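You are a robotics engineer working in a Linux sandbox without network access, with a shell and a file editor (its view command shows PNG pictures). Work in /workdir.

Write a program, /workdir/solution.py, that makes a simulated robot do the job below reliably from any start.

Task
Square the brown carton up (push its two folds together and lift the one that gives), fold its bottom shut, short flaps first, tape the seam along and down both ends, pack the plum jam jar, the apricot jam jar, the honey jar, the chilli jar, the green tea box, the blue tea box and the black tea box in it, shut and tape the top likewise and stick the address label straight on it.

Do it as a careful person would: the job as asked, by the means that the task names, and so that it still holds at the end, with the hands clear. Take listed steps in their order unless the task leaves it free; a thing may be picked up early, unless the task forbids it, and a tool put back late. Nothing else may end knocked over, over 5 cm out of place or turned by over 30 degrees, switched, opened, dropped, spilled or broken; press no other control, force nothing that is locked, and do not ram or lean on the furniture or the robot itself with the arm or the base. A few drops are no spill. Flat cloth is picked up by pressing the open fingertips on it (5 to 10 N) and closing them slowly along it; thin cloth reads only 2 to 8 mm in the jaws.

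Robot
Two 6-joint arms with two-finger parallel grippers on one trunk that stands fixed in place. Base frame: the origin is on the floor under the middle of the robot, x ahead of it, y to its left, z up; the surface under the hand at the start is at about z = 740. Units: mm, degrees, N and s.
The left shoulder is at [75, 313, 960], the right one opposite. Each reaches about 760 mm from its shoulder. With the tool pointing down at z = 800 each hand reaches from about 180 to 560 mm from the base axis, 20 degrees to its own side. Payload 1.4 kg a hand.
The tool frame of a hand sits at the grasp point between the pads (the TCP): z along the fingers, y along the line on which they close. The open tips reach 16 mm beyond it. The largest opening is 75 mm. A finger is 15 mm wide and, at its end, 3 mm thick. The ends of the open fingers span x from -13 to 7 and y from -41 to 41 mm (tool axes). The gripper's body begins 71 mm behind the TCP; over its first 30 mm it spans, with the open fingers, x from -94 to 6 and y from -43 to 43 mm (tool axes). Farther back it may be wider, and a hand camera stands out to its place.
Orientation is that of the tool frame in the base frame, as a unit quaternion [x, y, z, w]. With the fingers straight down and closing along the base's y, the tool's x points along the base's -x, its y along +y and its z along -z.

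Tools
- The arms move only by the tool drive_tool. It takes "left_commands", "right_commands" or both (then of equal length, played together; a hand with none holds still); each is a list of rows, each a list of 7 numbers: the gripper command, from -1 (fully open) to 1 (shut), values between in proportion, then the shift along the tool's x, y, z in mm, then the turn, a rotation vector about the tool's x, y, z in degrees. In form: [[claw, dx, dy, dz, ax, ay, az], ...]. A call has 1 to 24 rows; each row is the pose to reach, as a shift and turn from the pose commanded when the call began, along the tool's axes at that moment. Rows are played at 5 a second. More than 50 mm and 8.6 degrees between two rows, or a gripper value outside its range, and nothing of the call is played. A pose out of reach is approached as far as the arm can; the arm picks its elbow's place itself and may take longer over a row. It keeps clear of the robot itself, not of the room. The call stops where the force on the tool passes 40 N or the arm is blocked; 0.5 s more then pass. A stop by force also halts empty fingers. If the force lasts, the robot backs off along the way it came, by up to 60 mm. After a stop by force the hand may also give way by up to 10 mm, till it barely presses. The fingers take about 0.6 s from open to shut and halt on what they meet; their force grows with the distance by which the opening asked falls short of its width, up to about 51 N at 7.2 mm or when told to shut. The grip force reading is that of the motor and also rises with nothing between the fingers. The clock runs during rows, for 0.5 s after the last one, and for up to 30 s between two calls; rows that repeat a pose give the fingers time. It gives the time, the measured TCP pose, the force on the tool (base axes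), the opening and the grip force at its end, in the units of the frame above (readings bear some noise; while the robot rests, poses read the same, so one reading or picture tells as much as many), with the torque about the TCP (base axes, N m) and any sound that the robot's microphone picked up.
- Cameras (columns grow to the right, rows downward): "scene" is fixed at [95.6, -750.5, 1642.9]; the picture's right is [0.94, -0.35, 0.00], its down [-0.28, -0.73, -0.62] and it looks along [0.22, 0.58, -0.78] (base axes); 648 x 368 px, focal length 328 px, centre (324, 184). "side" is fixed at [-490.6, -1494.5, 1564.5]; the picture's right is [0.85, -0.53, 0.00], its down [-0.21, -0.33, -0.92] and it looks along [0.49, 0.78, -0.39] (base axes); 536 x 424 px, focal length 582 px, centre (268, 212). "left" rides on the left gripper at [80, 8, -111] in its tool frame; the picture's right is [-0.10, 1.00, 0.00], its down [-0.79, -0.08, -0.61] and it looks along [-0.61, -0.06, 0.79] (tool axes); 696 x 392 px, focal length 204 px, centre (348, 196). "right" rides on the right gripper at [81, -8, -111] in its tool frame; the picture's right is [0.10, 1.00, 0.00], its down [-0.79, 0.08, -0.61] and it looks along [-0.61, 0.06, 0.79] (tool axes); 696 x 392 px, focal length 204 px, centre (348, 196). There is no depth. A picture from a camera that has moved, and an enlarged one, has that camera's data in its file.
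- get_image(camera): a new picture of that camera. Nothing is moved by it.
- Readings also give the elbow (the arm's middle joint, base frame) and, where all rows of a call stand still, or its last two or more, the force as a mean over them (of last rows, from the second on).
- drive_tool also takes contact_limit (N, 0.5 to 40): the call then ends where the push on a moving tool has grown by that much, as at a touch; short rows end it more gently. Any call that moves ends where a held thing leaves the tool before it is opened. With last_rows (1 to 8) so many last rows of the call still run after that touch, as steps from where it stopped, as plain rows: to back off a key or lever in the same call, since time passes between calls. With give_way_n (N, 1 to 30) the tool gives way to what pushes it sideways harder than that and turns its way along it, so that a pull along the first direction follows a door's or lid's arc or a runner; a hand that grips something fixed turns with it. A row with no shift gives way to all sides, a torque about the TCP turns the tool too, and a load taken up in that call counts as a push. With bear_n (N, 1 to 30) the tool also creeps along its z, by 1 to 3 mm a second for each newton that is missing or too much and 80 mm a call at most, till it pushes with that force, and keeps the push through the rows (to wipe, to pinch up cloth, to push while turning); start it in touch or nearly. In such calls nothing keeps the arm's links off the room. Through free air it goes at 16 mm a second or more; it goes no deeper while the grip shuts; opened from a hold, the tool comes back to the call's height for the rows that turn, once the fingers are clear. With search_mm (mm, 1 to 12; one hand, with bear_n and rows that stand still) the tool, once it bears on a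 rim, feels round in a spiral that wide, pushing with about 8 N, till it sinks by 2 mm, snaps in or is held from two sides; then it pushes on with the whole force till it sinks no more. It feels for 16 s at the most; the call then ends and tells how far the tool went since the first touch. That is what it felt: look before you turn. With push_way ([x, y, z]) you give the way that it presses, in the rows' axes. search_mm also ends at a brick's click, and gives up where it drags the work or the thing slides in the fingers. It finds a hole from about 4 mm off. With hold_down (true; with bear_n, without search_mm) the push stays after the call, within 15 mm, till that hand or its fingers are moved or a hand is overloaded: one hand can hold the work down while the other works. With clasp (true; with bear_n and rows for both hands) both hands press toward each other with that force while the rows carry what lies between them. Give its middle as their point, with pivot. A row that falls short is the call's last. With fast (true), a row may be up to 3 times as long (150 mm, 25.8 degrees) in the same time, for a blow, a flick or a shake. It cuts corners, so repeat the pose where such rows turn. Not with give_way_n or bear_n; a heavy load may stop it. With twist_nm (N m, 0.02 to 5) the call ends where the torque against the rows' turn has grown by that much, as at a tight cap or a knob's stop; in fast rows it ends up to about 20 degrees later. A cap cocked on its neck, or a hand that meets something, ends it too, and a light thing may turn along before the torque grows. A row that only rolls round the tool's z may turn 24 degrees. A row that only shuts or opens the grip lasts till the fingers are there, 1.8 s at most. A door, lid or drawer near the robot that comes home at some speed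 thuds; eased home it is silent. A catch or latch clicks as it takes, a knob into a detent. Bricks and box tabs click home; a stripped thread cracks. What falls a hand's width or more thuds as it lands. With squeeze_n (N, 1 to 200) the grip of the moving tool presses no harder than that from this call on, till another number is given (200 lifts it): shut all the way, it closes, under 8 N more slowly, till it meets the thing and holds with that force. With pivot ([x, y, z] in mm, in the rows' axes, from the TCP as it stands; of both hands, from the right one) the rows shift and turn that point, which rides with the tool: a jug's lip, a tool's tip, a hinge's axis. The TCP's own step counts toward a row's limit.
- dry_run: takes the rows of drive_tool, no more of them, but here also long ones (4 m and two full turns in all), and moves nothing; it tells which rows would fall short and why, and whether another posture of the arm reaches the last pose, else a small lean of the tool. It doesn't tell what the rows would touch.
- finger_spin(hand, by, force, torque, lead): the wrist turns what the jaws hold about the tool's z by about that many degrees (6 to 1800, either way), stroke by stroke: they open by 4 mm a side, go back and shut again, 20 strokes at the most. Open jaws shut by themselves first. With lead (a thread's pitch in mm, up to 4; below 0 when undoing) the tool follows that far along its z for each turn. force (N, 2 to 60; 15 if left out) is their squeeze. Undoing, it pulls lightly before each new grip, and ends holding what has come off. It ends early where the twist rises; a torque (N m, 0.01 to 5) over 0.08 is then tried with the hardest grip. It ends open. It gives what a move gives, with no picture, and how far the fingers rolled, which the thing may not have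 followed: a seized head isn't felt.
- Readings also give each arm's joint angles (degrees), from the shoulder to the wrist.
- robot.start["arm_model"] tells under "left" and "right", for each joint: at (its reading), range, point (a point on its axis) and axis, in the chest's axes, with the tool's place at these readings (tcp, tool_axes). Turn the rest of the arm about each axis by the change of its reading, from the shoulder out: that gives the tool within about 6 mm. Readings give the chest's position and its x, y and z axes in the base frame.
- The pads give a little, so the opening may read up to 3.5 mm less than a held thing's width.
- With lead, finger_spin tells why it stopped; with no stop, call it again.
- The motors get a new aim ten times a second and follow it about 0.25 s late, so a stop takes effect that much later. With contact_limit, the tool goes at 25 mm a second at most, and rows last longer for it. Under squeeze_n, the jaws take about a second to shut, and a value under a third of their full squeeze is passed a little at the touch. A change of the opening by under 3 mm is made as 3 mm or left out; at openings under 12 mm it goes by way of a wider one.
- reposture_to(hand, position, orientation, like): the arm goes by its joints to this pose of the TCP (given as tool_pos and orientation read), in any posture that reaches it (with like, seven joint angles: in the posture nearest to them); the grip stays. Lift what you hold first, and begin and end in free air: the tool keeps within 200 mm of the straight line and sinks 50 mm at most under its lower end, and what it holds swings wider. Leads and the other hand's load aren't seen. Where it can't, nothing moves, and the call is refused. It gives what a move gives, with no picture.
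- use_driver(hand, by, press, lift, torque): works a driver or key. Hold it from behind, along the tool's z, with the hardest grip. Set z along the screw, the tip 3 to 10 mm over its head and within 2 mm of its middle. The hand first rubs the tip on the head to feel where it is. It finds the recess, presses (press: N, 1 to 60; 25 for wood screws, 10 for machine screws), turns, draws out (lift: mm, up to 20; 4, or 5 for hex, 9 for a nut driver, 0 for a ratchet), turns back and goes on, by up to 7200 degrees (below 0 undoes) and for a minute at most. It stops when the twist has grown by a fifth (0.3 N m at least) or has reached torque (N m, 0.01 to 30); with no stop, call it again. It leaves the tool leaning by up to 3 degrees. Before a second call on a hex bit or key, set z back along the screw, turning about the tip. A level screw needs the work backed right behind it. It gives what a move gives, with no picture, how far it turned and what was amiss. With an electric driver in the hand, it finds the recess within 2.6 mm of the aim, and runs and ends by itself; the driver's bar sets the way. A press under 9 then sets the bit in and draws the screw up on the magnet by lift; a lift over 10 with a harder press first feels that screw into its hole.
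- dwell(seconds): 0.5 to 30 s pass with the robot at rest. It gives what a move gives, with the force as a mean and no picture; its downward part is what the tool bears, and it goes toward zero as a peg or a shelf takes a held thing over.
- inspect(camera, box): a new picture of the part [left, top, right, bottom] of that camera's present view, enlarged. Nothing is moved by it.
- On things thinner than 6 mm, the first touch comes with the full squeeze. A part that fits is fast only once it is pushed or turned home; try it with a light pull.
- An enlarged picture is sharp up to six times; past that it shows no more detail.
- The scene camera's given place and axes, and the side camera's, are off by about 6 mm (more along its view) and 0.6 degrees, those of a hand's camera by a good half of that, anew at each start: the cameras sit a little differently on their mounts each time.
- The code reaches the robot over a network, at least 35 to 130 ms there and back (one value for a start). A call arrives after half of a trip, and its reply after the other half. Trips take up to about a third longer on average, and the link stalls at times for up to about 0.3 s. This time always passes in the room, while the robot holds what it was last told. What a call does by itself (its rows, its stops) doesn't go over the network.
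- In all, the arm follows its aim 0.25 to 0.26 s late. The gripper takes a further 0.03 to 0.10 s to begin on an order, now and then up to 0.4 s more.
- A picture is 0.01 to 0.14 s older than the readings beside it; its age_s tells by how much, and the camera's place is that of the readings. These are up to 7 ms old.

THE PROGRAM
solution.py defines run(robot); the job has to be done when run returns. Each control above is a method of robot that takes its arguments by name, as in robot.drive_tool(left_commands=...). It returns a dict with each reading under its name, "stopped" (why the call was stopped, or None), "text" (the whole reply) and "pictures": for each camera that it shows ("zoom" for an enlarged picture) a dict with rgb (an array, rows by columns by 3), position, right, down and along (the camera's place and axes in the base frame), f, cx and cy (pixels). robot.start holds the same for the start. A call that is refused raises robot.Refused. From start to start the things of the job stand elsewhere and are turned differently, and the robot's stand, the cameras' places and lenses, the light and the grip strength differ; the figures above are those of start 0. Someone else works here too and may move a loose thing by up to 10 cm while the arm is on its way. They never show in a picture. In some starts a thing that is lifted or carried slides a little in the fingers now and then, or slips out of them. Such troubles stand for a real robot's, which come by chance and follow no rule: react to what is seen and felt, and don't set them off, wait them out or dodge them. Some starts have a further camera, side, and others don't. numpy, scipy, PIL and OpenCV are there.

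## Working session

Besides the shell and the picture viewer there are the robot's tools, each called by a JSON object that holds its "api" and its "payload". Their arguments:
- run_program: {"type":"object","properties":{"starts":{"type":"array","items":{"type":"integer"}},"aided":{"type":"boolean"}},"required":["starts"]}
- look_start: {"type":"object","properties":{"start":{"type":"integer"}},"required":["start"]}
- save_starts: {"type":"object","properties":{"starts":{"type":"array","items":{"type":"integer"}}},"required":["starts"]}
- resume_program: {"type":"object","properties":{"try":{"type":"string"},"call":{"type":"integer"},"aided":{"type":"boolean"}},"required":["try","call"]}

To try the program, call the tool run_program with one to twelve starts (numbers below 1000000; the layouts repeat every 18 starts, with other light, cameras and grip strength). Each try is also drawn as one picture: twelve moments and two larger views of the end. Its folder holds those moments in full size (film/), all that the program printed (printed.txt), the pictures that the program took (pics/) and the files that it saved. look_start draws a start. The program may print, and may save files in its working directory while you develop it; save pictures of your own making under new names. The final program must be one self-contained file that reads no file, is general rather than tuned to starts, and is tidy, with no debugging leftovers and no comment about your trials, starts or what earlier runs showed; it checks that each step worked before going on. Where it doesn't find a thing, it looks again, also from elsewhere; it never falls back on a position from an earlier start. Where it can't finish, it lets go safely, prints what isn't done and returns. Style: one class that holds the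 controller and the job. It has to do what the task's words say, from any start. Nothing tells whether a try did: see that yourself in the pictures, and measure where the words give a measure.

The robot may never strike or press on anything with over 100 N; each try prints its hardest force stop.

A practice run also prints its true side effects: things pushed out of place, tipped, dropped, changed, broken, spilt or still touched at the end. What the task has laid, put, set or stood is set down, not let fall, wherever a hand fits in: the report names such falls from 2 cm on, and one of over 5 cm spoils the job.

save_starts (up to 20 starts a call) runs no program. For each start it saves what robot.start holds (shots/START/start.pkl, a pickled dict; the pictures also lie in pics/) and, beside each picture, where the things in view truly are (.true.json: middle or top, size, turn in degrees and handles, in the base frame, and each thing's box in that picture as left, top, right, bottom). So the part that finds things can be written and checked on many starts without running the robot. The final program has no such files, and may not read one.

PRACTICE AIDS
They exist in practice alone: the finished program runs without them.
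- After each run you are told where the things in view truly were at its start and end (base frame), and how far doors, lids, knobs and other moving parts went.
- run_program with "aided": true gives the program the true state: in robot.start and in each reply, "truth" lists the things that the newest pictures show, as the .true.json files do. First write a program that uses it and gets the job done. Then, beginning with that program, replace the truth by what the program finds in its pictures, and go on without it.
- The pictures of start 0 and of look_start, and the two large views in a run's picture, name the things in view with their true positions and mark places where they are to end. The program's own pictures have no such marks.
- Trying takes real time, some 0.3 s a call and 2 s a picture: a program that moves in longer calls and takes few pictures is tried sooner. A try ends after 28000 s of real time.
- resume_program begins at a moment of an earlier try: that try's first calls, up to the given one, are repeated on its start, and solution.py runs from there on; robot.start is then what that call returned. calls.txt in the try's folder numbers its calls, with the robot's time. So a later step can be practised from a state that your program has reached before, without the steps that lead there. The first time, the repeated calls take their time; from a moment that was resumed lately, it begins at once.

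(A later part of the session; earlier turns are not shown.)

{"api": "run_program", "payload": {"starts": [80,96,91,99,98,101,102,103,104,105,106,107], "aided": true}}

```text
start 80: the program ran to its end; ended at 1011 s after 434 calls; force stops 0; side effects: parcel back is still touched; parcel back bottom is still touched; parcel back top is still touched; picture: runs/083_start80/film.png
truly, at the start (base frame, mm): brown carton middle [460.0, 5.0, 742.0], turned -79.0 degrees; plum jam jar middle [401.0, 357.0, 771.0], turned -159.0 degrees; brown carton inside top [417.0, -3.0, 828.0], turned -79.0 degrees; apricot jam jar middle [406.0, 225.0, 771.0], turned -8.0 degrees; honey jar middle [493.0, 258.0, 771.0], turned 65.0 degrees; chilli jar middle [735.0, 208.0, 771.0], turned 67.0 degrees; green tea box middle [531.0, 401.0, 774.0], turned -26.0 degrees; blue tea box middle [565.0, 302.0, 774.0], turned -83.0 degrees; black tea box middle [633.0, 183.0, 774.0], turned -123.0 degrees; address label middle [558.0, -545.0, 815.0], turned -124.0 degrees; brown carton left bottom flap middle [365.0, 23.0, 749.0], turned to 0.0 degrees (shut 90.0, open 0.0); brown carton front bottom flap middle [368.0, -12.0, 742.0], turned to 0.0 degrees (shut 90.0, open 0.0); brown carton left wall middle [454.0, 40.0, 749.0], turned to 2.0 degrees (shut 90.0, open 0.0); brown carton back bottom flap middle [399.0, -179.0, 752.0], turned to 0.0 degrees (shut 90.0, open 0.0); brown carton right bottom flap middle [410.0, -213.0, 745.0], turned to -0.0 degrees (shut 90.0, open 0.0); brown carton back wall middle [492.0, -162.0, 752.0], turned to 178.0 degrees (shut 90.0, open 0.0)
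truly, at the end (base frame, mm): brown carton middle [326.0, 246.0, 888.0], turned 0.0 degrees; plum jam jar middle [536.0, 231.0, 763.0], turned -67.0 degrees; apricot jam jar middle [410.0, 525.0, 771.0], turned -33.0 degrees; honey jar middle [575.0, 502.0, 763.0], turned 48.0 degrees; chilli jar middle [736.0, 208.0, 771.0], turned 67.0 degrees; green tea box middle [634.0, 497.0, 774.0], turned -67.0 degrees; blue tea box middle [672.0, 288.0, 774.0], turned -149.0 degrees; black tea box middle [688.0, 201.0, 774.0], turned -173.0 degrees; address label middle [558.0, -545.0, 815.0], turned -124.0 degrees; brown carton left bottom flap middle [240.0, 311.0, 923.0], turned to 66.1 degrees (shut 90.0, open 0.0); brown carton left wall middle [218.0, 246.0, 956.0], turned to 72.8 degrees (shut 90.0, open 0.0); brown carton front bottom flap middle [357.0, 326.0, 897.0], turned to -48.2 degrees (shut 90.0, open 0.0); brown carton left top flap middle [218.0, 156.0, 955.0], turned to 0.6 degrees (shut 90.0, open 0.0); brown carton front top flap middle [325.0, 153.0, 887.0], turned to 0.7 degrees (shut 90.0, open 0.0); brown carton back bottom flap middle [182.0, 340.0, 791.0], turned to 0.8 degrees (shut 90.0, open 0.0); brown carton back wall middle [182.0, 246.0, 791.0], turned to 107.2 degrees (shut 90.0, open 0.0)
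truly, parts that move: brown carton left bottom flap turns from 90 (shut) to 0 (open) degrees: 0 at the start, -0.7 to 118.3 on the way, 66.1 at the end; brown carton front bottom flap turns from 90 (shut) to 0 (open) degrees: 0 at the start, -84.7 to 17.2 on the way, -48.2 at the end; brown carton left wall turns from 90 (shut) to 0 (open) degrees: 2 at the start, 2 to 135 on the way, 72.8 at the end; brown carton back bottom flap turns from 90 (shut) to 0 (open) degrees: 0 at the start, -0.8 to 7.3 on the way, 0.8 at the end; brown carton right bottom flap turns from 90 (shut) to 0 (open) degrees: -0 at the start, -6.7 to 116.7 on the way, 2 at the end; brown carton back wall turns from 90 (shut) to 0 (open) degrees: 178 at the start, 45 to 178 on the way, 107.2 at the end; brown carton right wall turns from 90 (shut) to 0 (open) degrees: 2 at the start, 2 to 135 on the way, 73.6 at the end; brown carton back top flap turns from 90 (shut) to 0 (open) degrees: 0 at the start, 0 to 1.3 on the way, 1 at the end

start 96: the program ran to its end; ended at 1686 s after 835 calls; force stops 0; side effects: none; picture: runs/083_start96/film.png
truly, at the start (base frame, mm): brown carton middle [402.0, -50.0, 742.0], turned -75.0 degrees; plum jam jar middle [447.0, 350.0, 771.0], turned -53.0 degrees; brown carton inside top [359.0, -62.0, 828.0], turned -75.0 degrees; apricot jam jar middle [338.0, 151.0, 771.0], turned -28.0 degrees; honey jar middle [434.0, 145.0, 771.0], turned 171.0 degrees; chilli jar middle [620.0, 211.0, 771.0], turned 113.0 degrees; green tea box middle [278.0, 284.0, 774.0], turned -137.0 degrees; blue tea box middle [560.0, 71.0, 774.0], turned 40.0 degrees; black tea box middle [411.0, 245.0, 774.0], turned 14.0 degrees; address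 label middle [400.0, -599.0, 815.0], turned -92.0 degrees; brown carton front bottom flap middle [311.0, -75.0, 742.0], turned to 0.0 degrees (shut 90.0, open 0.0); brown carton left bottom flap middle [306.0, -40.0, 749.0], turned to 0.0 degrees (shut 90.0, open 0.0); brown carton back bottom flap middle [355.0, -239.0, 752.0], turned to 0.0 degrees (shut 90.0, open 0.0); brown carton left wall middle [393.0, -17.0, 749.0], turned to 2.0 degrees (shut 90.0, open 0.0); brown carton back wall middle [446.0, -215.0, 752.0], turned to 178.0 degrees (shut 90.0, open 0.0); brown carton right bottom flap middle [368.0, -272.0, 745.0], turned to -0.0 degrees (shut 90.0, open 0.0)
truly, at the end (base frame, mm): brown carton middle [336.0, -54.0, 792.0], turned 91.0 degrees; plum jam jar middle [377.0, -120.0, 778.0], turned 44.0 degrees; brown carton inside top [423.0, -53.0, 748.0], turned 91.0 degrees; apricot jam jar middle [481.0, -115.0, 778.0], turned 79.0 degrees; honey jar middle [429.0, 37.0, 778.0], turned 82.0 degrees; chilli jar middle [467.0, -2.0, 778.0], turned 130.0 degrees; green tea box middle [417.0, -7.0, 781.0], turned -179.0 degrees; blue tea box middle [482.0, -63.0, 777.0], turned 1.0 degrees; black tea box middle [367.0, -64.0, 777.0], turned 1.0 degrees; address label middle [382.0, -54.0, 845.0], turned 1.0 degrees; brown carton left top flap middle [423.0, -130.0, 839.0], turned to 89.8 degrees (shut 90.0, open 0.0); brown carton left wall middle [425.0, -173.0, 792.0], turned to 88.9 degrees (shut 90.0, open 0.0); red tape gun middle [406.0, -430.0, 769.0], turned -3.0 degrees; brown carton front top flap middle [379.0, -53.0, 843.0], turned to 90.1 degrees (shut 90.0, open 0.0); brown carton right wall middle [421.0, 71.0, 792.0], turned to 88.9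 degrees (shut 90.0, open 0.0); brown carton left bottom flap middle [423.0, -130.0, 745.0], turned to 89.7 degrees (shut 90.0, open 0.0)
truly, parts that move: brown carton front bottom flap turns from 90 (shut) to 0 (open) degrees: 0 at the start, 0 to 90.3 on the way, 90 at the end; brown carton left bottom flap turns from 90 (shut) to 0 (open) degrees: 0 at the start, 0 to 125.8 on the way, 89.7 at the end; brown carton back bottom flap turns from 90 (shut) to 0 (open) degrees: 0 at the start, -0.7 to 90.3 on the way, 90 at the end; brown carton left wall turns from 90 (shut) to 0 (open) degrees: 2 at the start, 2 to 135 on the way, 88.9 at the end; brown carton back wall turns from 90 (shut) to 0 (open) degrees: 178 at the start, 45 to 178 on the way, 91.1 at the end; brown carton right bottom flap turns from 90 (shut) to 0 (open) degrees: -0 at the start, -0 to 125.2 on the way, 89.7 at the end; brown carton left top flap turns from 90 (shut) to 0 (open) degrees: 0 at the start, -1.5 to 108.6 on the way, 89.8 at the end; brown carton back top flap turns from 90 (shut) to 0 (open) degrees: 0 at the start, -0.8 to 90.3 on the way, 90 at the end

start 91: the program ran to its end; ended at 1622 s after 743 calls; force stops 0; side effects: none; picture: runs/083_start91/film.png
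truly, at the start (base frame, mm): plum jam jar middle [213.0, 329.0, 771.0], turned -35.0 degrees; brown carton inside top [318.0, 170.0, 828.0], turned -90.0 degrees; apricot jam jar middle [521.0, 484.0, 771.0], turned 170.0 degrees; honey jar middle [236.0, 524.0, 771.0], turned -123.0 degrees; chilli jar middle [415.0, 521.0, 771.0], turned 153.0 degrees; green tea box middle [472.0, 347.0, 774.0], turned -115.0 degrees; blue tea box middle [248.0, 419.0, 774.0], turned 156.0 degrees; black tea box middle [352.0, 324.0, 774.0], turned 82.0 degrees; address label middle [413.0, -355.0, 815.0], turned -90.0 degrees; brown carton back bottom flap middle [269.0, 0.0, 752.0], turned to 0.0 degrees (shut 90.0, open 0.0); brown carton back wall middle [363.0, 0.0, 752.0], turned to 178.0 degrees (shut 90.0, open 0.0); brown carton front bottom flap middle [269.0, 170.0, 742.0], turned to 0.0 degrees (shut 90.0, open 0.0); brown carton left bottom flap middle [273.0, 205.0, 749.0], turned to 0.0 degrees (shut 90.0, open 0.0); brown carton left wall middle [363.0, 205.0, 749.0], turned to 2.0 degrees (shut 90.0, open 0.0); brown carton back top flap middle [457.0, 0.0, 752.0], turned to 0.0 degrees (shut 90.0, open 0.0); brown carton front top flap middle [457.0, 170.0, 742.0], turned to 0.0 degrees (shut 90.0, open 0.0)
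truly, at the end (base frame, mm): brown carton middle [330.0, 7.0, 792.0], turned 91.0 degrees; plum jam jar middle [419.0, 103.0, 778.0], turned -95.0 degrees; brown carton inside top [417.0, 9.0, 748.0], turned 91.0 degrees; apricot jam jar middle [461.0, 69.0, 778.0], turned 83.0 degrees; honey jar middle [368.0, -47.0, 778.0], turned 135.0 degrees; chilli jar middle [465.0, -40.0, 778.0], turned -166.0 degrees; green tea box middle [363.0, 8.0, 777.0], turned -179.0 degrees; blue tea box middle [466.0, 12.0, 777.0], turned 3.0 degrees; black tea box middle [369.0, 63.0, 781.0], turned -178.0 degrees; address label middle [377.0, 22.0, 845.0], turned 1.0 degrees; label feeder middle [439.0, -355.0, 777.0], turned -90.0 degrees; red tape gun middle [374.0, -215.0, 769.0], turned -2.0 degrees; brown carton right top flap middle [416.0, 91.0, 839.0], turned to 89.9 degrees (shut 90.0, open 0.0); brown carton right wall middle [414.0, 134.0, 792.0], turned to 88.0 degrees (shut 90.0, open 0.0); brown carton left wall middle [420.0, -109.0, 792.0], turned to 88.0 degrees (shut 90.0, open 0.0); brown carton left top flap middle [417.0, -66.0, 839.0], turned to 89.9 degrees (shut 90.0, open 0.0)
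truly, parts that move: brown carton back bottom flap turns from 90 (shut) to 0 (open) degrees: 0 at the start, -1.2 to 90.3 on the way, 90 at the end; brown carton back wall turns from 90 (shut) to 0 (open) degrees: 178 at the start, 45 to 178 on the way, 92 at the end; brown carton front bottom flap turns from 90 (shut) to 0 (open) degrees: 0 at the start, -0.5 to 90.3 on the way, 90 at the end; brown carton left bottom flap turns from 90 (shut) to 0 (open) degrees: 0 at the start, 0 to 121 on the way, 89.7 at the end; brown carton left wall turns from 90 (shut) to 0 (open) degrees: 2 at the start, 2 to 135 on the way, 88 at the end; brown carton back top flap turns from 90 (shut) to 0 (open) degrees: 0 at the start, -1.1 to 90.3 on the way, 90 at the end; brown carton front top flap turns from 90 (shut) to 0 (open) degrees: 0 at the start, 0 to 90.3 on the way, 90.1 at the end; brown carton left top flap turns from 90 (shut) to 0 (open) degrees: 0 at the start, 0 to 109.4 on the way, 89.9 at the end

start 99: the program ran to its end; ended at 1446 s after 712 calls; force stops 0; side effects: none; picture: runs/083_start99/film.png
truly, at the start (base frame, mm): brown carton middle [394.0, 58.0, 742.0], turned -81.0 degrees; plum jam jar middle [442.0, 315.0, 771.0], turned -98.0 degrees; brown carton inside top [350.0, 51.0, 828.0], turned -81.0 degrees; apricot jam jar middle [352.0, 262.0, 771.0], turned 178.0 degrees; honey jar middle [725.0, 286.0, 771.0], turned -7.0 degrees; chilli jar middle [485.0, 451.0, 771.0], turned -124.0 degrees; green tea box middle [628.0, 154.0, 774.0], turned -4.0 degrees; blue tea box middle [588.0, 372.0, 774.0], turned 74.0 degrees; black tea box middle [351.0, 364.0, 774.0], turned 4.0 degrees; address label middle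 [540.0, -483.0, 815.0], turned -63.0 degrees; brown carton front bottom flap middle [301.0, 43.0, 742.0], turned to 0.0 degrees (shut 90.0, open 0.0); brown carton back bottom flap middle [328.0, -124.0, 752.0], turned to 0.0 degrees (shut 90.0, open 0.0); brown carton left bottom flap middle [300.0, 79.0, 749.0], turned to 0.0 degrees (shut 90.0, open 0.0); brown carton right bottom flap middle [337.0, -158.0, 745.0], turned to -0.0 degrees (shut 90.0, open 0.0); brown carton back wall middle [421.0, -110.0, 752.0], turned to 178.0 degrees (shut 90.0, open 0.0); brown carton left wall middle [389.0, 93.0, 749.0], turned to 2.0 degrees (shut 90.0, open 0.0)
truly, at the end (base frame, mm): brown carton middle [349.0, -53.0, 792.0], turned 93.0 degrees; plum jam jar middle [490.0, -105.0, 778.0], turned 173.0 degrees; brown carton inside top [436.0, -49.0, 748.0], turned 93.0 degrees; apricot jam jar middle [440.0, 47.0, 778.0], turned 97.0 degrees; honey jar middle [480.0, 13.0, 778.0], turned -15.0 degrees; chilli jar middle [394.0, -107.0, 778.0], turned -34.0 degrees; green tea box middle [394.0, 5.0, 781.0], turned -177.0 degrees; blue tea box middle [394.0, -58.0, 777.0], turned -177.0 degrees; black tea box middle [484.0, -47.0, 777.0], turned -175.0 degrees; address label middle [394.0, -45.0, 845.0], turned 3.0 degrees; brown carton left top flap middle [439.0, -125.0, 839.0], turned to 89.9 degrees (shut 90.0, open 0.0); brown carton left wall middle [442.0, -169.0, 792.0], turned to 88.5 degrees (shut 90.0, open 0.0); red tape gun middle [478.0, -295.0, 769.0], turned 1.0 degrees; brown carton front top flap middle [392.0, -51.0, 843.0], turned to 90.1 degrees (shut 90.0, open 0.0); brown carton right wall middle [430.0, 75.0, 792.0], turned to 88.5 degrees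 (shut 90.0, open 0.0); brown carton left bottom flap middle [439.0, -125.0, 745.0], turned to 89.7 degrees (shut 90.0, open 0.0)
truly, parts that move: brown carton front bottom flap turns from 90 (shut) to 0 (open) degrees: 0 at the start, 0 to 90.3 on the way, 90 at the end; brown carton back bottom flap turns from 90 (shut) to 0 (open) degrees: 0 at the start, -0.5 to 90.3 on the way, 90 at the end; brown carton left bottom flap turns from 90 (shut) to 0 (open) degrees: 0 at the start, -0.4 to 119.6 on the way, 89.7 at the end; brown carton right bottom flap turns from 90 (shut) to 0 (open) degrees: -0 at the start, -0 to 121 on the way, 89.7 at the end; brown carton back wall turns from 90 (shut) to 0 (open) degrees: 178 at the start, 45 to 178 on the way, 91.5 at the end; brown carton left wall turns from 90 (shut) to 0 (open) degrees: 2 at the start, 2 to 135 on the way, 88.5 at the end; brown carton left top flap turns from 90 (shut) to 0 (open) degrees: 0 at the start, 0 to 109.5 on the way, 89.9 at the end; brown carton right wall turns from 90 (shut) to 0 (open) degrees: 2 at the start, 2 to 135 on the way, 88.5 at the end

start 98: the program ran to its end; ended at 1545 s after 738 calls; force stops 1, the hardest at 40 N; side effects: none; picture: runs/083_start98/film.png
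truly, at the start (base frame, mm): brown carton middle [460.0, 5.0, 742.0], turned -79.0 degrees; plum jam jar middle [401.0, 357.0, 771.0], turned -159.0 degrees; brown carton inside top [417.0, -3.0, 828.0], turned -79.0 degrees; apricot jam jar middle [406.0, 225.0, 771.0], turned -8.0 degrees; honey jar middle [493.0, 258.0, 771.0], turned 65.0 degrees; chilli jar middle [735.0, 208.0, 771.0], turned 67.0 degrees; green tea box middle [530.0, 402.0, 774.0], turned -26.0 degrees; blue tea box middle [565.0, 302.0, 774.0], turned -83.0 degrees; black tea box middle [633.0, 184.0, 774.0], turned -123.0 degrees; address label middle [558.0, -545.0, 815.0], turned -124.0 degrees; brown carton left bottom flap middle [365.0, 23.0, 749.0], turned to 0.0 degrees (shut 90.0, open 0.0); brown carton front bottom flap middle [368.0, -12.0, 742.0], turned to 0.0 degrees (shut 90.0, open 0.0); brown carton back bottom flap middle [399.0, -179.0, 752.0], turned to 0.0 degrees (shut 90.0, open 0.0); brown carton left wall middle [454.0, 40.0, 749.0], turned to 2.0 degrees (shut 90.0, open 0.0); brown carton right bottom flap middle [410.0, -213.0, 745.0], turned to -0.0 degrees (shut 90.0, open 0.0); brown carton back wall middle [492.0, -162.0, 752.0], turned to 178.0 degrees (shut 90.0, open 0.0)
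truly, at the end (base frame, mm): brown carton middle [345.0, -45.0, 792.0], turned 93.0 degrees; plum jam jar middle [487.0, -98.0, 778.0], turned -68.0 degrees; brown carton inside top [432.0, -41.0, 748.0], turned 93.0 degrees; apricot jam jar middle [383.0, -100.0, 778.0], turned -5.0 degrees; honey jar middle [454.0, 52.0, 778.0], turned -119.0 degrees; chilli jar middle [483.0, 15.0, 778.0], turned 84.0 degrees; green tea box middle [377.0, -50.0, 777.0], turned 3.0 degrees; blue tea box middle [478.0, -47.0, 777.0], turned 3.0 degrees; black tea box middle [423.0, 9.0, 781.0], turned -180.0 degrees; address label middle [392.0, -47.0, 845.0], turned 3.0 degrees; brown carton left top flap middle [435.0, -120.0, 839.0], turned to 89.8 degrees (shut 90.0, open 0.0); brown carton left wall middle [437.0, -163.0, 792.0], turned to 89.9 degrees (shut 90.0, open 0.0); brown carton front top flap middle [388.0, -43.0, 843.0], turned to 90.1 degrees (shut 90.0, open 0.0); brown carton right wall middle [427.0, 80.0, 792.0], turned to 89.9 degrees (shut 90.0, open 0.0); brown carton left bottom flap middle [435.0, -120.0, 745.0], turned to 89.7 degrees (shut 90.0, open 0.0); red tape gun middle [539.0, -379.0, 769.0], turned 3.0 degrees
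truly, parts that move: brown carton left bottom flap turns from 90 (shut) to 0 (open) degrees: 0 at the start, 0 to 120.8 on the way, 89.7 at the end; brown carton front bottom flap turns from 90 (shut) to 0 (open) degrees: 0 at the start, 0 to 90.3 on the way, 90 at the end; brown carton back bottom flap turns from 90 (shut) to 0 (open) degrees: 0 at the start, -1.2 to 90.3 on the way, 90 at the end; brown carton left wall turns from 90 (shut) to 0 (open) degrees: 2 at the start, 2 to 135 on the way, 89.9 at the end; brown carton right bottom flap turns from 90 (shut) to 0 (open) degrees: -0 at the start, -0 to 119 on the way, 89.7 at the end; brown carton back wall turns from 90 (shut) to 0 (open) degrees: 178 at the start, 45 to 178 on the way, 90.1 at the end; brown carton left top flap turns from 90 (shut) to 0 (open) degrees: 0 at the start, 0 to 108.2 on the way, 89.8 at the end; brown carton right wall turns from 90 (shut) to 0 (open) degrees: 2 at the start, 2 to 135 on the way, 89.9 at the end

start 101: the program ran to its end; ended at 1531 s after 707 calls; force stops 0; side effects: none; picture: runs/083_start101/film.png
truly, at the start (base frame, mm): brown carton middle [363.0, 70.0, 742.0], turned -90.0 degrees; plum jam jar middle [265.0, 231.0, 771.0], turned 84.0 degrees; brown carton inside top [318.0, 70.0, 828.0], turned -90.0 degrees; apricot jam jar middle [247.0, 410.0, 771.0], turned -60.0 degrees; honey jar middle [244.0, 335.0, 771.0], turned 79.0 degrees; chilli jar middle [457.0, 430.0, 771.0], turned -53.0 degrees; green tea box middle [403.0, 331.0, 774.0], turned 124.0 degrees; blue tea box middle [482.0, 348.0, 774.0], turned 44.0 degrees; black tea box middle [575.0, 246.0, 774.0], turned 152.0 degrees; address label middle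 [413.0, -455.0, 815.0], turned -90.0 degrees; brown carton front bottom flap middle [269.0, 70.0, 742.0], turned to 0.0 degrees (shut 90.0, open 0.0); brown carton left bottom flap middle [273.0, 105.0, 749.0], turned to 0.0 degrees (shut 90.0, open 0.0); brown carton left wall middle [363.0, 105.0, 749.0], turned to 2.0 degrees (shut 90.0, open 0.0); brown carton back bottom flap middle [269.0, -100.0, 752.0], turned to 0.0 degrees (shut 90.0, open 0.0); brown carton back wall middle [363.0, -100.0, 752.0], turned to 178.0 degrees (shut 90.0, open 0.0); brown carton right bottom flap middle [273.0, -135.0, 745.0], turned to -0.0 degrees (shut 90.0, open 0.0)
truly, at the end (base frame, mm): brown carton middle [343.0, -52.0, 792.0], turned 92.0 degrees; plum jam jar middle [487.0, -108.0, 778.0], turned -120.0 degrees; brown carton inside top [429.0, -50.0, 748.0], turned 92.0 degrees; apricot jam jar middle [431.0, 45.0, 778.0], turned 155.0 degrees; honey jar middle [486.0, 8.0, 778.0], turned -68.0 degrees; chilli jar middle [385.0, -113.0, 778.0], turned -173.0 degrees; green tea box middle [384.0, -57.0, 777.0], turned -179.0 degrees; blue tea box middle [478.0, -53.0, 777.0], turned -178.0 degrees; black tea box middle [388.0, -1.0, 781.0], turned 2.0 degrees; address label middle [385.0, -53.0, 845.0], turned 2.0 degrees; red tape gun middle [382.0, -314.0, 769.0], turned -2.0 degrees; brown carton left top flap middle [431.0, -127.0, 839.0], turned to 89.8 degrees (shut 90.0, open 0.0); brown carton left wall middle [433.0, -170.0, 792.0], turned to 89.0 degrees (shut 90.0, open 0.0); label feeder middle [439.0, -455.0, 777.0], turned -90.0 degrees; brown carton front top flap middle [386.0, -51.0, 843.0], turned to 90.1 degrees (shut 90.0, open 0.0); brown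 carton right wall middle [426.0, 73.0, 792.0], turned to 89.0 degrees (shut 90.0, open 0.0)
truly, parts that move: brown carton front bottom flap turns from 90 (shut) to 0 (open) degrees: 0 at the start, 0 to 90.3 on the way, 90 at the end; brown carton left bottom flap turns from 90 (shut) to 0 (open) degrees: 0 at the start, -0.5 to 123.3 on the way, 89.7 at the end; brown carton left wall turns from 90 (shut) to 0 (open) degrees: 2 at the start, 2 to 135 on the way, 89 at the end; brown carton back bottom flap turns from 90 (shut) to 0 (open) degrees: 0 at the start, -0.4 to 90.3 on the way, 90 at the end; brown carton back wall turns from 90 (shut) to 0 (open) degrees: 178 at the start, 45 to 178 on the way, 91 at the end; brown carton right bottom flap turns from 90 (shut) to 0 (open) degrees: -0 at the start, -0.3 to 121.5 on the way, 89.7 at the end; brown carton right wall turns from 90 (shut) to 0 (open) degrees: 2 at the start, 2 to 135 on the way, 89 at the end; brown carton back top flap turns from 90 (shut) to 0 (open) degrees: 0 at the start, -0.7 to 90.3 on the way, 90 at the end

start 102: the program ran to its end; ended at 1470 s after 712 calls; force stops 0; side effects: none; picture: runs/083_start102/film.png
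truly, at the start (base frame, mm): brown carton middle [376.0, 16.0, 742.0], turned -85.0 degrees; plum jam jar middle [199.0, 187.0, 771.0], turned -71.0 degrees; brown carton inside top [332.0, 12.0, 828.0], turned -85.0 degrees; apricot jam jar middle [191.0, 31.0, 771.0], turned 66.0 degrees; honey jar middle [370.0, 303.0, 771.0], turned 33.0 degrees; chilli jar middle [470.0, 205.0, 771.0], turned -46.0 degrees; green tea box middle [375.0, 422.0, 774.0], turned -20.0 degrees; blue tea box middle [248.0, 299.0, 774.0], turned 145.0 degrees; black tea box middle [298.0, 209.0, 774.0], turned -153.0 degrees; address label middle [369.0, -512.0, 815.0], turned -110.0 degrees; brown carton left bottom flap middle [284.0, 44.0, 749.0], turned to 0.0 degrees (shut 90.0, open 0.0); brown carton front bottom flap middle [283.0, 8.0, 742.0], turned to 0.0 degrees (shut 90.0, open 0.0); brown carton left wall middle [373.0, 51.0, 749.0], turned to 2.0 degrees (shut 90.0, open 0.0); brown carton back bottom flap middle [296.0, -161.0, 752.0], turned to 0.0 degrees (shut 90.0, open 0.0); brown carton back wall middle [390.0, -153.0, 752.0], turned to 178.0 degrees (shut 90.0, open 0.0); brown carton right bottom flap middle [303.0, -196.0, 745.0], turned to -0.0 degrees (shut 90.0, open 0.0)
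truly, at the end (base frame, mm): brown carton middle [336.0, -55.0, 792.0], turned 90.0 degrees; plum jam jar middle [475.0, -3.0, 778.0], turned 109.0 degrees; brown carton inside top [423.0, -55.0, 748.0], turned 90.0 degrees; apricot jam jar middle [486.0, -113.0, 778.0], turned -98.0 degrees; honey jar middle [377.0, -115.0, 778.0], turned 21.0 degrees; chilli jar middle [429.0, 27.0, 778.0], turned 123.0 degrees; green tea box middle [377.0, -59.0, 777.0], turned -1.0 degrees; blue tea box middle [482.0, -59.0, 777.0], turned 1.0 degrees; black tea box middle [384.0, -7.0, 781.0], turned 180.0 degrees; address label middle [385.0, -48.0, 845.0], turned 0.0 degrees; red tape gun middle [411.0, -351.0, 769.0], turned 3.0 degrees; brown carton left top flap middle [423.0, -132.0, 839.0], turned to 89.8 degrees (shut 90.0, open 0.0); brown carton left wall middle [424.0, -175.0, 792.0], turned to 89.3 degrees (shut 90.0, open 0.0); label feeder middle [394.0, -520.0, 777.0], turned -110.0 degrees; brown carton front top flap middle [379.0, -55.0, 843.0], turned to 90.1 degrees (shut 90.0, open 0.0); brown carton right wall middle [423.0, 68.0, 792.0], turned to 89.3 degrees (shut 90.0, open 0.0)
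truly, parts that move: brown carton left bottom flap turns from 90 (shut) to 0 (open) degrees: 0 at the start, 0 to 121.1 on the way, 89.7 at the end; brown carton front bottom flap turns from 90 (shut) to 0 (open) degrees: 0 at the start, 0 to 90.3 on the way, 90 at the end; brown carton left wall turns from 90 (shut) to 0 (open) degrees: 2 at the start, 2 to 135 on the way, 89.3 at the end; brown carton back bottom flap turns from 90 (shut) to 0 (open) degrees: 0 at the start, 0 to 90.3 on the way, 90 at the end; brown carton back wall turns from 90 (shut) to 0 (open) degrees: 178 at the start, 45 to 178 on the way, 90.7 at the end; brown carton right bottom flap turns from 90 (shut) to 0 (open) degrees: -0 at the start, -0 to 116.2 on the way, 89.7 at the end; brown carton left top flap turns from 90 (shut) to 0 (open) degrees: 0 at the start, 0 to 109.4 on the way, 89.8 at the end; brown carton right top flap turns from 90 (shut) to 0 (open) degrees: -0 at the start, -0 to 105.3 on the way, 89.8 at the end

start 103: the program ran to its end; ended at 1519 s after 739 calls; force stops 0; side effects: none; picture: runs/083_start103/film.png
truly, at the start (base frame, mm): brown carton middle [463.0, 120.0, 742.0], turned -90.0 degrees; plum jam jar middle [370.0, 307.0, 771.0], turned 166.0 degrees; brown carton inside top [418.0, 120.0, 828.0], turned -90.0 degrees; apricot jam jar middle [459.0, 485.0, 771.0], turned -27.0 degrees; honey jar middle [683.0, 284.0, 771.0], turned -160.0 degrees; chilli jar middle [640.0, 175.0, 771.0], turned 151.0 degrees; green tea box middle [649.0, 94.0, 774.0], turned 85.0 degrees; blue tea box middle [625.0, 387.0, 774.0], turned -177.0 degrees; black tea box middle [533.0, 327.0, 774.0], turned 30.0 degrees; address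 label middle [513.0, -405.0, 815.0], turned -90.0 degrees; brown carton back bottom flap middle [369.0, -50.0, 752.0], turned to 0.0 degrees (shut 90.0, open 0.0); brown carton right bottom flap middle [373.0, -85.0, 745.0], turned to -0.0 degrees (shut 90.0, open 0.0); brown carton front bottom flap middle [369.0, 120.0, 742.0], turned to 0.0 degrees (shut 90.0, open 0.0); brown carton back wall middle [463.0, -50.0, 752.0], turned to 178.0 degrees (shut 90.0, open 0.0); brown carton left bottom flap middle [373.0, 155.0, 749.0], turned to 0.0 degrees (shut 90.0, open 0.0); brown carton right wall middle [463.0, -85.0, 745.0], turned to 2.0 degrees (shut 90.0, open 0.0)
truly, at the end (base frame, mm): brown carton middle [317.0, -47.0, 792.0], turned 93.0 degrees; plum jam jar middle [460.0, -97.0, 778.0], turned 38.0 degrees; brown carton inside top [404.0, -44.0, 748.0], turned 93.0 degrees; apricot jam jar middle [355.0, -105.0, 778.0], turned 51.0 degrees; honey jar middle [447.0, 12.0, 778.0], turned 42.0 degrees; chilli jar middle [400.0, 44.0, 778.0], turned -121.0 degrees; green tea box middle [449.0, -45.0, 777.0], turned 3.0 degrees; blue tea box middle [353.0, 2.0, 781.0], turned 4.0 degrees; black tea box middle [357.0, -51.0, 777.0], turned 3.0 degrees; address label middle [364.0, -44.0, 845.0], turned 3.0 degrees; brown carton left top flap middle [407.0, -120.0, 839.0], turned to 89.9 degrees (shut 90.0, open 0.0); brown carton left wall middle [410.0, -163.0, 792.0], turned to 88.6 degrees (shut 90.0, open 0.0); brown carton front top flap middle [361.0, -45.0, 843.0], turned to 90.1 degrees (shut 90.0, open 0.0); red tape gun middle [477.0, -267.0, 769.0], turned -1.0 degrees; brown carton right wall middle [399.0, 80.0, 792.0], turned to 88.6 degrees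 (shut 90.0, open 0.0); brown carton right top flap middle [402.0, 37.0, 839.0], turned to 89.9 degrees (shut 90.0, open 0.0)
truly, parts that move: brown carton back bottom flap turns from 90 (shut) to 0 (open) degrees: 0 at the start, 0 to 90.3 on the way, 90 at the end; brown carton right bottom flap turns from 90 (shut) to 0 (open) degrees: -0 at the start, -0 to 118.8 on the way, 89.7 at the end; brown carton front bottom flap turns from 90 (shut) to 0 (open) degrees: 0 at the start, 0 to 90.3 on the way, 90 at the end; brown carton back wall turns from 90 (shut) to 0 (open) degrees: 178 at the start, 45 to 178 on the way, 91.4 at the end; brown carton left bottom flap turns from 90 (shut) to 0 (open) degrees: 0 at the start, 0 to 120.8 on the way, 89.7 at the end; brown carton right wall turns from 90 (shut) to 0 (open) degrees: 2 at the start, 2 to 135 on the way, 88.6 at the end; brown carton left wall turns from 90 (shut) to 0 (open) degrees: 2 at the start, 2 to 135 on the way, 88.6 at the end; brown carton back top flap turns from 90 (shut) to 0 (open) degrees: 0 at the start, -1.2 to 90.3 on the way, 90 at the end

start 104: the program ran to its end; ended at 1510 s after 731 calls; force stops 0; side effects: none; picture: runs/083_start104/film.png
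truly, at the start (base frame, mm): plum jam jar middle [390.0, 351.0, 771.0], turned -69.0 degrees; brown carton inside top [468.0, 120.0, 828.0], turned -90.0 degrees; apricot jam jar middle [368.0, 451.0, 771.0], turned 99.0 degrees; honey jar middle [540.0, 272.0, 771.0], turned -94.0 degrees; chilli jar middle [695.0, 157.0, 771.0], turned -34.0 degrees; green tea box middle [752.0, 257.0, 774.0], turned -130.0 degrees; blue tea box middle [489.0, 421.0, 774.0], turned -45.0 degrees; black tea box middle [679.0, 366.0, 774.0], turned -71.0 degrees; address label middle [563.0, -405.0, 815.0], turned -90.0 degrees; brown carton back bottom flap middle [419.0, -50.0, 752.0], turned to 0.0 degrees (shut 90.0, open 0.0); brown carton left bottom flap middle [423.0, 155.0, 749.0], turned to 0.0 degrees (shut 90.0, open 0.0); brown carton right bottom flap middle [423.0, -85.0, 745.0], turned to -0.0 degrees (shut 90.0, open 0.0); brown carton front bottom flap middle [419.0, 120.0, 742.0], turned to 0.0 degrees (shut 90.0, open 0.0); brown carton left wall middle [513.0, 155.0, 749.0], turned to 2.0 degrees (shut 90.0, open 0.0); brown carton back wall middle [513.0, -50.0, 752.0], turned to 178.0 degrees (shut 90.0, open 0.0); brown carton right wall middle [513.0, -85.0, 745.0], turned to 2.0 degrees (shut 90.0, open 0.0)
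truly, at the end (base frame, mm): brown carton middle [344.0, -41.0, 792.0], turned 91.0 degrees; plum jam jar middle [477.0, -94.0, 778.0], turned 3.0 degrees; brown carton inside top [431.0, -40.0, 748.0], turned 91.0 degrees; apricot jam jar middle [431.0, 48.0, 778.0], turned -22.0 degrees; honey jar middle [387.0, -98.0, 778.0], turned 82.0 degrees; chilli jar middle [477.0, 15.0, 778.0], turned -21.0 degrees; green tea box middle [382.0, 12.0, 781.0], turned -179.0 degrees; blue tea box middle [480.0, -39.0, 777.0], turned -179.0 degrees; black tea box middle [380.0, -45.0, 777.0], turned -180.0 degrees; address label middle [386.0, -35.0, 845.0], turned 1.0 degrees; brown carton left top flap middle [430.0, -116.0, 839.0], turned to 89.9 degrees (shut 90.0, open 0.0); brown carton left wall middle [432.0, -160.0, 792.0], turned to 88.3 degrees (shut 90.0, open 0.0); brown carton front top flap middle [387.0, -41.0, 843.0], turned to 90.2 degrees (shut 90.0, open 0.0); red tape gun middle [523.0, -264.0, 769.0], turned 0.0 degrees; brown carton right wall middle [430.0, 84.0, 792.0], turned to 88.3 degrees (shut 90.0, open 0.0); brown carton left bottom flap middle [430.0, -116.0, 745.0], turned to 89.7 degrees (shut 90.0, open 0.0)
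truly, parts that move: brown carton back bottom flap turns from 90 (shut) to 0 (open) degrees: 0 at the start, -1.4 to 90.3 on the way, 90 at the end; brown carton left bottom flap turns from 90 (shut) to 0 (open) degrees: 0 at the start, -0.8 to 122.8 on the way, 89.7 at the end; brown carton right bottom flap turns from 90 (shut) to 0 (open) degrees: -0 at the start, -0.9 to 127.1 on the way, 89.7 at the end; brown carton front bottom flap turns from 90 (shut) to 0 (open) degrees: 0 at the start, 0 to 90.3 on the way, 90 at the end; brown carton left wall turns from 90 (shut) to 0 (open) degrees: 2 at the start, 2 to 135 on the way, 88.3 at the end; brown carton back wall turns from 90 (shut) to 0 (open) degrees: 178 at the start, 45 to 178 on the way, 91.7 at the end; brown carton right wall turns from 90 (shut) to 0 (open) degrees: 2 at the start, 2 to 135 on the way, 88.3 at the end; brown carton left top flap turns from 90 (shut) to 0 (open) degrees: 0 at the start, -0.1 to 109.5 on the way, 89.9 at the end

start 105: the program ran to its end; ended at 1524 s after 694 calls; force stops 0; side effects: none; picture: runs/083_start105/film.png
truly, at the start (base frame, mm): brown carton middle [463.0, 70.0, 742.0], turned -90.0 degrees; plum jam jar middle [343.0, 237.0, 771.0], turned -158.0 degrees; brown carton inside top [418.0, 70.0, 828.0], turned -90.0 degrees; apricot jam jar middle [340.0, 377.0, 771.0], turned 73.0 degrees; honey jar middle [478.0, 342.0, 771.0], turned -95.0 degrees; chilli jar middle [429.0, 412.0, 771.0], turned 163.0 degrees; green tea box middle [541.0, 331.0, 774.0], turned 80.0 degrees; blue tea box middle [631.0, 294.0, 774.0], turned 121.0 degrees; black tea box middle [644.0, 83.0, 774.0], turned -38.0 degrees; address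 label middle [513.0, -455.0, 815.0], turned -90.0 degrees; red tape gun middle [477.0, -311.0, 769.0], turned 0.0 degrees; label feeder middle [539.0, -455.0, 777.0], turned -90.0 degrees; brown carton right bottom flap middle [373.0, -135.0, 745.0], turned to -0.0 degrees (shut 90.0, open 0.0); brown carton back bottom flap middle [369.0, -100.0, 752.0], turned to 0.0 degrees (shut 90.0, open 0.0); yellow t-shirt middle [468.0, 693.0, 777.0], its own corners (two of the hem, then the upper outer ends) [[473.0, 614.0, 746.0], [465.0, 686.0, 746.0], [567.0, 742.0, 746.0], [391.0, 638.0, 746.0]], the middle of its top edge [491.0, 777.0, 750.0], 21% lying open; brown carton right wall middle [463.0, -135.0, 745.0], turned to 2.0 degrees (shut 90.0, open 0.0)
truly, at the end (base frame, mm): brown carton middle [338.0, -55.0, 792.0], turned 92.0 degrees; plum jam jar middle [420.0, 39.0, 778.0], turned 104.0 degrees; brown carton inside top [424.0, -52.0, 748.0], turned 92.0 degrees; apricot jam jar middle [485.0, -105.0, 778.0], turned -132.0 degrees; honey jar middle [469.0, 8.0, 778.0], turned 96.0 degrees; chilli jar middle [374.0, -108.0, 778.0], turned -137.0 degrees; green tea box middle [381.0, -54.0, 777.0], turned 1.0 degrees; blue tea box middle [374.0, 2.0, 781.0], turned 2.0 degrees; black tea box middle [466.0, -49.0, 777.0], turned 2.0 degrees; address label middle [384.0, -51.0, 845.0], turned 2.0 degrees; brown carton left top flap middle [427.0, -130.0, 839.0], turned to 89.8 degrees (shut 90.0, open 0.0); brown carton left wall middle [429.0, -173.0, 792.0], turned to 89.2 degrees (shut 90.0, open 0.0); red tape gun middle [473.0, -309.0, 769.0], turned -1.0 degrees; brown carton front top flap middle [381.0, -54.0, 843.0], turned to 90.1 degrees (shut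 90.0, open 0.0); brown carton right wall middle [420.0, 70.0, 792.0], turned to 89.2 degrees (shut 90.0, open 0.0); brown carton left bottom flap middle [427.0, -130.0, 745.0], turned to 89.7 degrees (shut 90.0, open 0.0)
truly, parts that move: brown carton right bottom flap turns from 90 (shut) to 0 (open) degrees: -0 at the start, -0.4 to 116.4 on the way, 89.8 at the end; brown carton back bottom flap turns from 90 (shut) to 0 (open) degrees: 0 at the start, 0 to 90.3 on the way, 90 at the end; brown carton right wall turns from 90 (shut) to 0 (open) degrees: 2 at the start, 2 to 135 on the way, 89.2 at the end; brown carton left bottom flap turns from 90 (shut) to 0 (open) degrees: 0 at the start, 0 to 120.3 on the way, 89.7 at the end; brown carton front bottom flap turns from 90 (shut) to 0 (open) degrees: 0 at the start, -0.9 to 90.3 on the way, 90 at the end; brown carton back wall turns from 90 (shut) to 0 (open) degrees: 178 at the start, 45 to 178 on the way, 90.8 at the end; brown carton back top flap turns from 90 (shut) to 0 (open) degrees: 0 at the start, -1 to 90.2 on the way, 90 at the end; brown carton left wall turns from 90 (shut) to 0 (open) degrees: 2 at the start, 2 to 135 on the way, 89.2 at the end

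start 106: the program ran to its end; ended at 1545 s after 728 calls; force stops 0; side effects: none; picture: runs/083_start106/film.png
truly, at the start (base frame, mm): brown carton middle [364.0, 111.0, 742.0], turned -71.0 degrees; plum jam jar middle [413.0, 388.0, 771.0], turned -83.0 degrees; brown carton inside top [321.0, 97.0, 828.0], turned -71.0 degrees; apricot jam jar middle [387.0, 463.0, 771.0], turned 174.0 degrees; honey jar middle [369.0, 288.0, 771.0], turned -71.0 degrees; chilli jar middle [287.0, 365.0, 771.0], turned -35.0 degrees; green tea box middle [517.0, 362.0, 774.0], turned -115.0 degrees; blue tea box middle [582.0, 191.0, 774.0], turned 72.0 degrees; black tea box middle [451.0, 553.0, 774.0], turned -121.0 degrees; address label middle [421.0, -445.0, 815.0], turned -94.0 degrees; red tape gun middle [429.0, -259.0, 769.0], turned 5.0 degrees; label feeder middle [447.0, -446.0, 777.0], turned -94.0 degrees; brown carton right bottom flap middle [345.0, -112.0, 745.0], turned to -0.0 degrees (shut 90.0, open 0.0); brown carton right wall middle [430.0, -83.0, 745.0], turned to 2.0 degrees (shut 90.0, open 0.0); brown carton back bottom flap middle [330.0, -80.0, 752.0], turned to 0.0 degrees (shut 90.0, open 0.0); brown carton back wall middle [419.0, -50.0, 752.0], turned to 178.0 degrees (shut 90.0, open 0.0)
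truly, at the end (base frame, mm): brown carton middle [329.0, -37.0, 792.0], turned 92.0 degrees; plum jam jar middle [414.0, 55.0, 778.0], turned 76.0 degrees; brown carton inside top [415.0, -34.0, 748.0], turned 92.0 degrees; apricot jam jar middle [464.0, 27.0, 778.0], turned 79.0 degrees; honey jar middle [367.0, -93.0, 778.0], turned 173.0 degrees; chilli jar middle [471.0, -87.0, 778.0], turned -151.0 degrees; green tea box middle [468.0, -32.0, 777.0], turned -178.0 degrees; blue tea box middle [371.0, -37.0, 777.0], turned -178.0 degrees; black tea box middle [373.0, 16.0, 781.0], turned 2.0 degrees; address label middle [378.0, -34.0, 845.0], turned 3.0 degrees; red tape gun middle [424.0, -260.0, 769.0], turned 3.0 degrees; brown carton left top flap middle [418.0, -112.0, 839.0], turned to 89.9 degrees (shut 90.0, open 0.0); brown carton left wall middle [421.0, -155.0, 792.0], turned to 89.6 degrees (shut 90.0, open 0.0); label feeder middle [447.0, -446.0, 777.0], turned -93.0 degrees; brown carton right wall middle [410.0, 89.0, 792.0], turned to 89.6 degrees (shut 90.0, open 0.0); brown carton right top flap middle [412.0, 45.0, 839.0], turned to 89.9 degrees (shut 90.0, open 0.0)
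truly, parts that move: brown carton right bottom flap turns from 90 (shut) to 0 (open) degrees: -0 at the start, -0 to 115 on the way, 89.9 at the end; brown carton right wall turns from 90 (shut) to 0 (open) degrees: 2 at the start, 2 to 135 on the way, 89.6 at the end; brown carton back bottom flap turns from 90 (shut) to 0 (open) degrees: 0 at the start, -0.8 to 90.3 on the way, 90 at the end; brown carton back wall turns from 90 (shut) to 0 (open) degrees: 178 at the start, 45 to 178 on the way, 90.4 at the end; brown carton left wall turns from 90 (shut) to 0 (open) degrees: 2 at the start, 2 to 135 on the way, 89.6 at the end; brown carton left top flap turns from 90 (shut) to 0 (open) degrees: 0 at the start, 0 to 109.4 on the way, 89.9 at the end; brown carton left bottom flap turns from 90 (shut) to 0 (open) degrees: 0 at the start, -0.5 to 118.7 on the way, 89.7 at the end; brown carton front bottom flap turns from 90 (shut) to 0 (open) degrees: 0 at the start, 0 to 90.3 on the way, 90 at the end

start 107: the program ran to its end; ended at 1313 s after 645 calls; force stops 0; side effects: parcel gun is still touched; picture: runs/083_start107/film.png
truly, at the start (base frame, mm): brown carton middle [487.0, 93.0, 742.0], turned -103.0 degrees; plum jam jar middle [324.0, 286.0, 771.0], turned -38.0 degrees; brown carton inside top [443.0, 103.0, 828.0], turned -103.0 degrees; apricot jam jar middle [441.0, 319.0, 771.0], turned -25.0 degrees; honey jar middle [424.0, 409.0, 771.0], turned -131.0 degrees; chilli jar middle [590.0, 366.0, 771.0], turned -31.0 degrees; green tea box middle [292.0, 94.0, 774.0], turned -91.0 degrees; blue tea box middle [547.0, 285.0, 774.0], turned -168.0 degrees; black tea box middle [677.0, 331.0, 774.0], turned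 -37.0 degrees; address label middle [444.0, -462.0, 815.0], turned -93.0 degrees; brown carton back bottom flap middle [358.0, -52.0, 752.0], turned to 0.0 degrees (shut 90.0, open 0.0); brown carton right bottom flap middle [354.0, -87.0, 745.0], turned to -0.0 degrees (shut 90.0, open 0.0); brown carton back wall middle [449.0, -73.0, 752.0], turned to 178.0 degrees (shut 90.0, open 0.0); brown carton right wall middle [442.0, -107.0, 745.0], turned to 2.0 degrees (shut 90.0, open 0.0); brown carton front bottom flap middle [395.0, 113.0, 742.0], turned to 0.0 degrees (shut 90.0, open 0.0); brown carton left bottom flap middle [407.0, 147.0, 749.0], turned to 0.0 degrees (shut 90.0, open 0.0)
truly, at the end (base frame, mm): brown carton middle [341.0, -55.0, 792.0], turned 92.0 degrees; plum jam jar middle [379.0, -106.0, 778.0], turned -25.0 degrees; brown carton inside top [428.0, -53.0, 748.0], turned 92.0 degrees; apricot jam jar middle [477.0, -104.0, 778.0], turned -104.0 degrees; honey jar middle [429.0, 37.0, 778.0], turned -130.0 degrees; chilli jar middle [473.0, 11.0, 778.0], turned -99.0 degrees; green tea box middle [475.0, -50.0, 777.0], turned 2.0 degrees; blue tea box middle [380.0, -55.0, 777.0], turned 1.0 degrees; black tea box middle [379.0, 1.0, 781.0], turned -178.0 degrees; address label middle [444.0, -462.0, 815.0], turned -93.0 degrees; red tape gun middle [603.0, -396.0, 769.0], turned -68.0 degrees; label feeder middle [470.0, -464.0, 777.0], turned -93.0 degrees; brown carton left wall middle [431.0, -172.0, 792.0], turned to 88.0 degrees (shut 90.0, open 0.0); brown carton left top flap middle [428.0, -129.0, 839.0], turned to 89.9 degrees (shut 90.0, open 0.0); brown carton left bottom flap middle [428.0, -129.0, 745.0], turned to 89.7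 degrees (shut 90.0, open 0.0); brown carton back wall middle [514.0, -45.0, 792.0], turned to 92.0 degrees (shut 90.0, open 0.0)
truly, parts that move: brown carton back bottom flap turns from 90 (shut) to 0 (open) degrees: 0 at the start, -1 to 90.3 on the way, 90 at the end; brown carton right bottom flap turns from 90 (shut) to 0 (open) degrees: -0 at the start, -1.6 to 116.4 on the way, 89.7 at the end; brown carton back wall turns from 90 (shut) to 0 (open) degrees: 178 at the start, 45 to 178 on the way, 92 at the end; brown carton right wall turns from 90 (shut) to 0 (open) degrees: 2 at the start, 2 to 135 on the way, 88 at the end; brown carton front bottom flap turns from 90 (shut) to 0 (open) degrees: 0 at the start, -0.7 to 90.3 on the way, 90 at the end; brown carton left bottom flap turns from 90 (shut) to 0 (open) degrees: 0 at the start, -0.6 to 123 on the way, 89.7 at the end; brown carton left wall turns from 90 (shut) to 0 (open) degrees: 2 at the start, 2 to 135 on the way, 88 at the end; brown carton back top flap turns from 90 (shut) to 0 (open) degrees: 0 at the start, -0.9 to 90.2 on the way, 90.1 at the end
```

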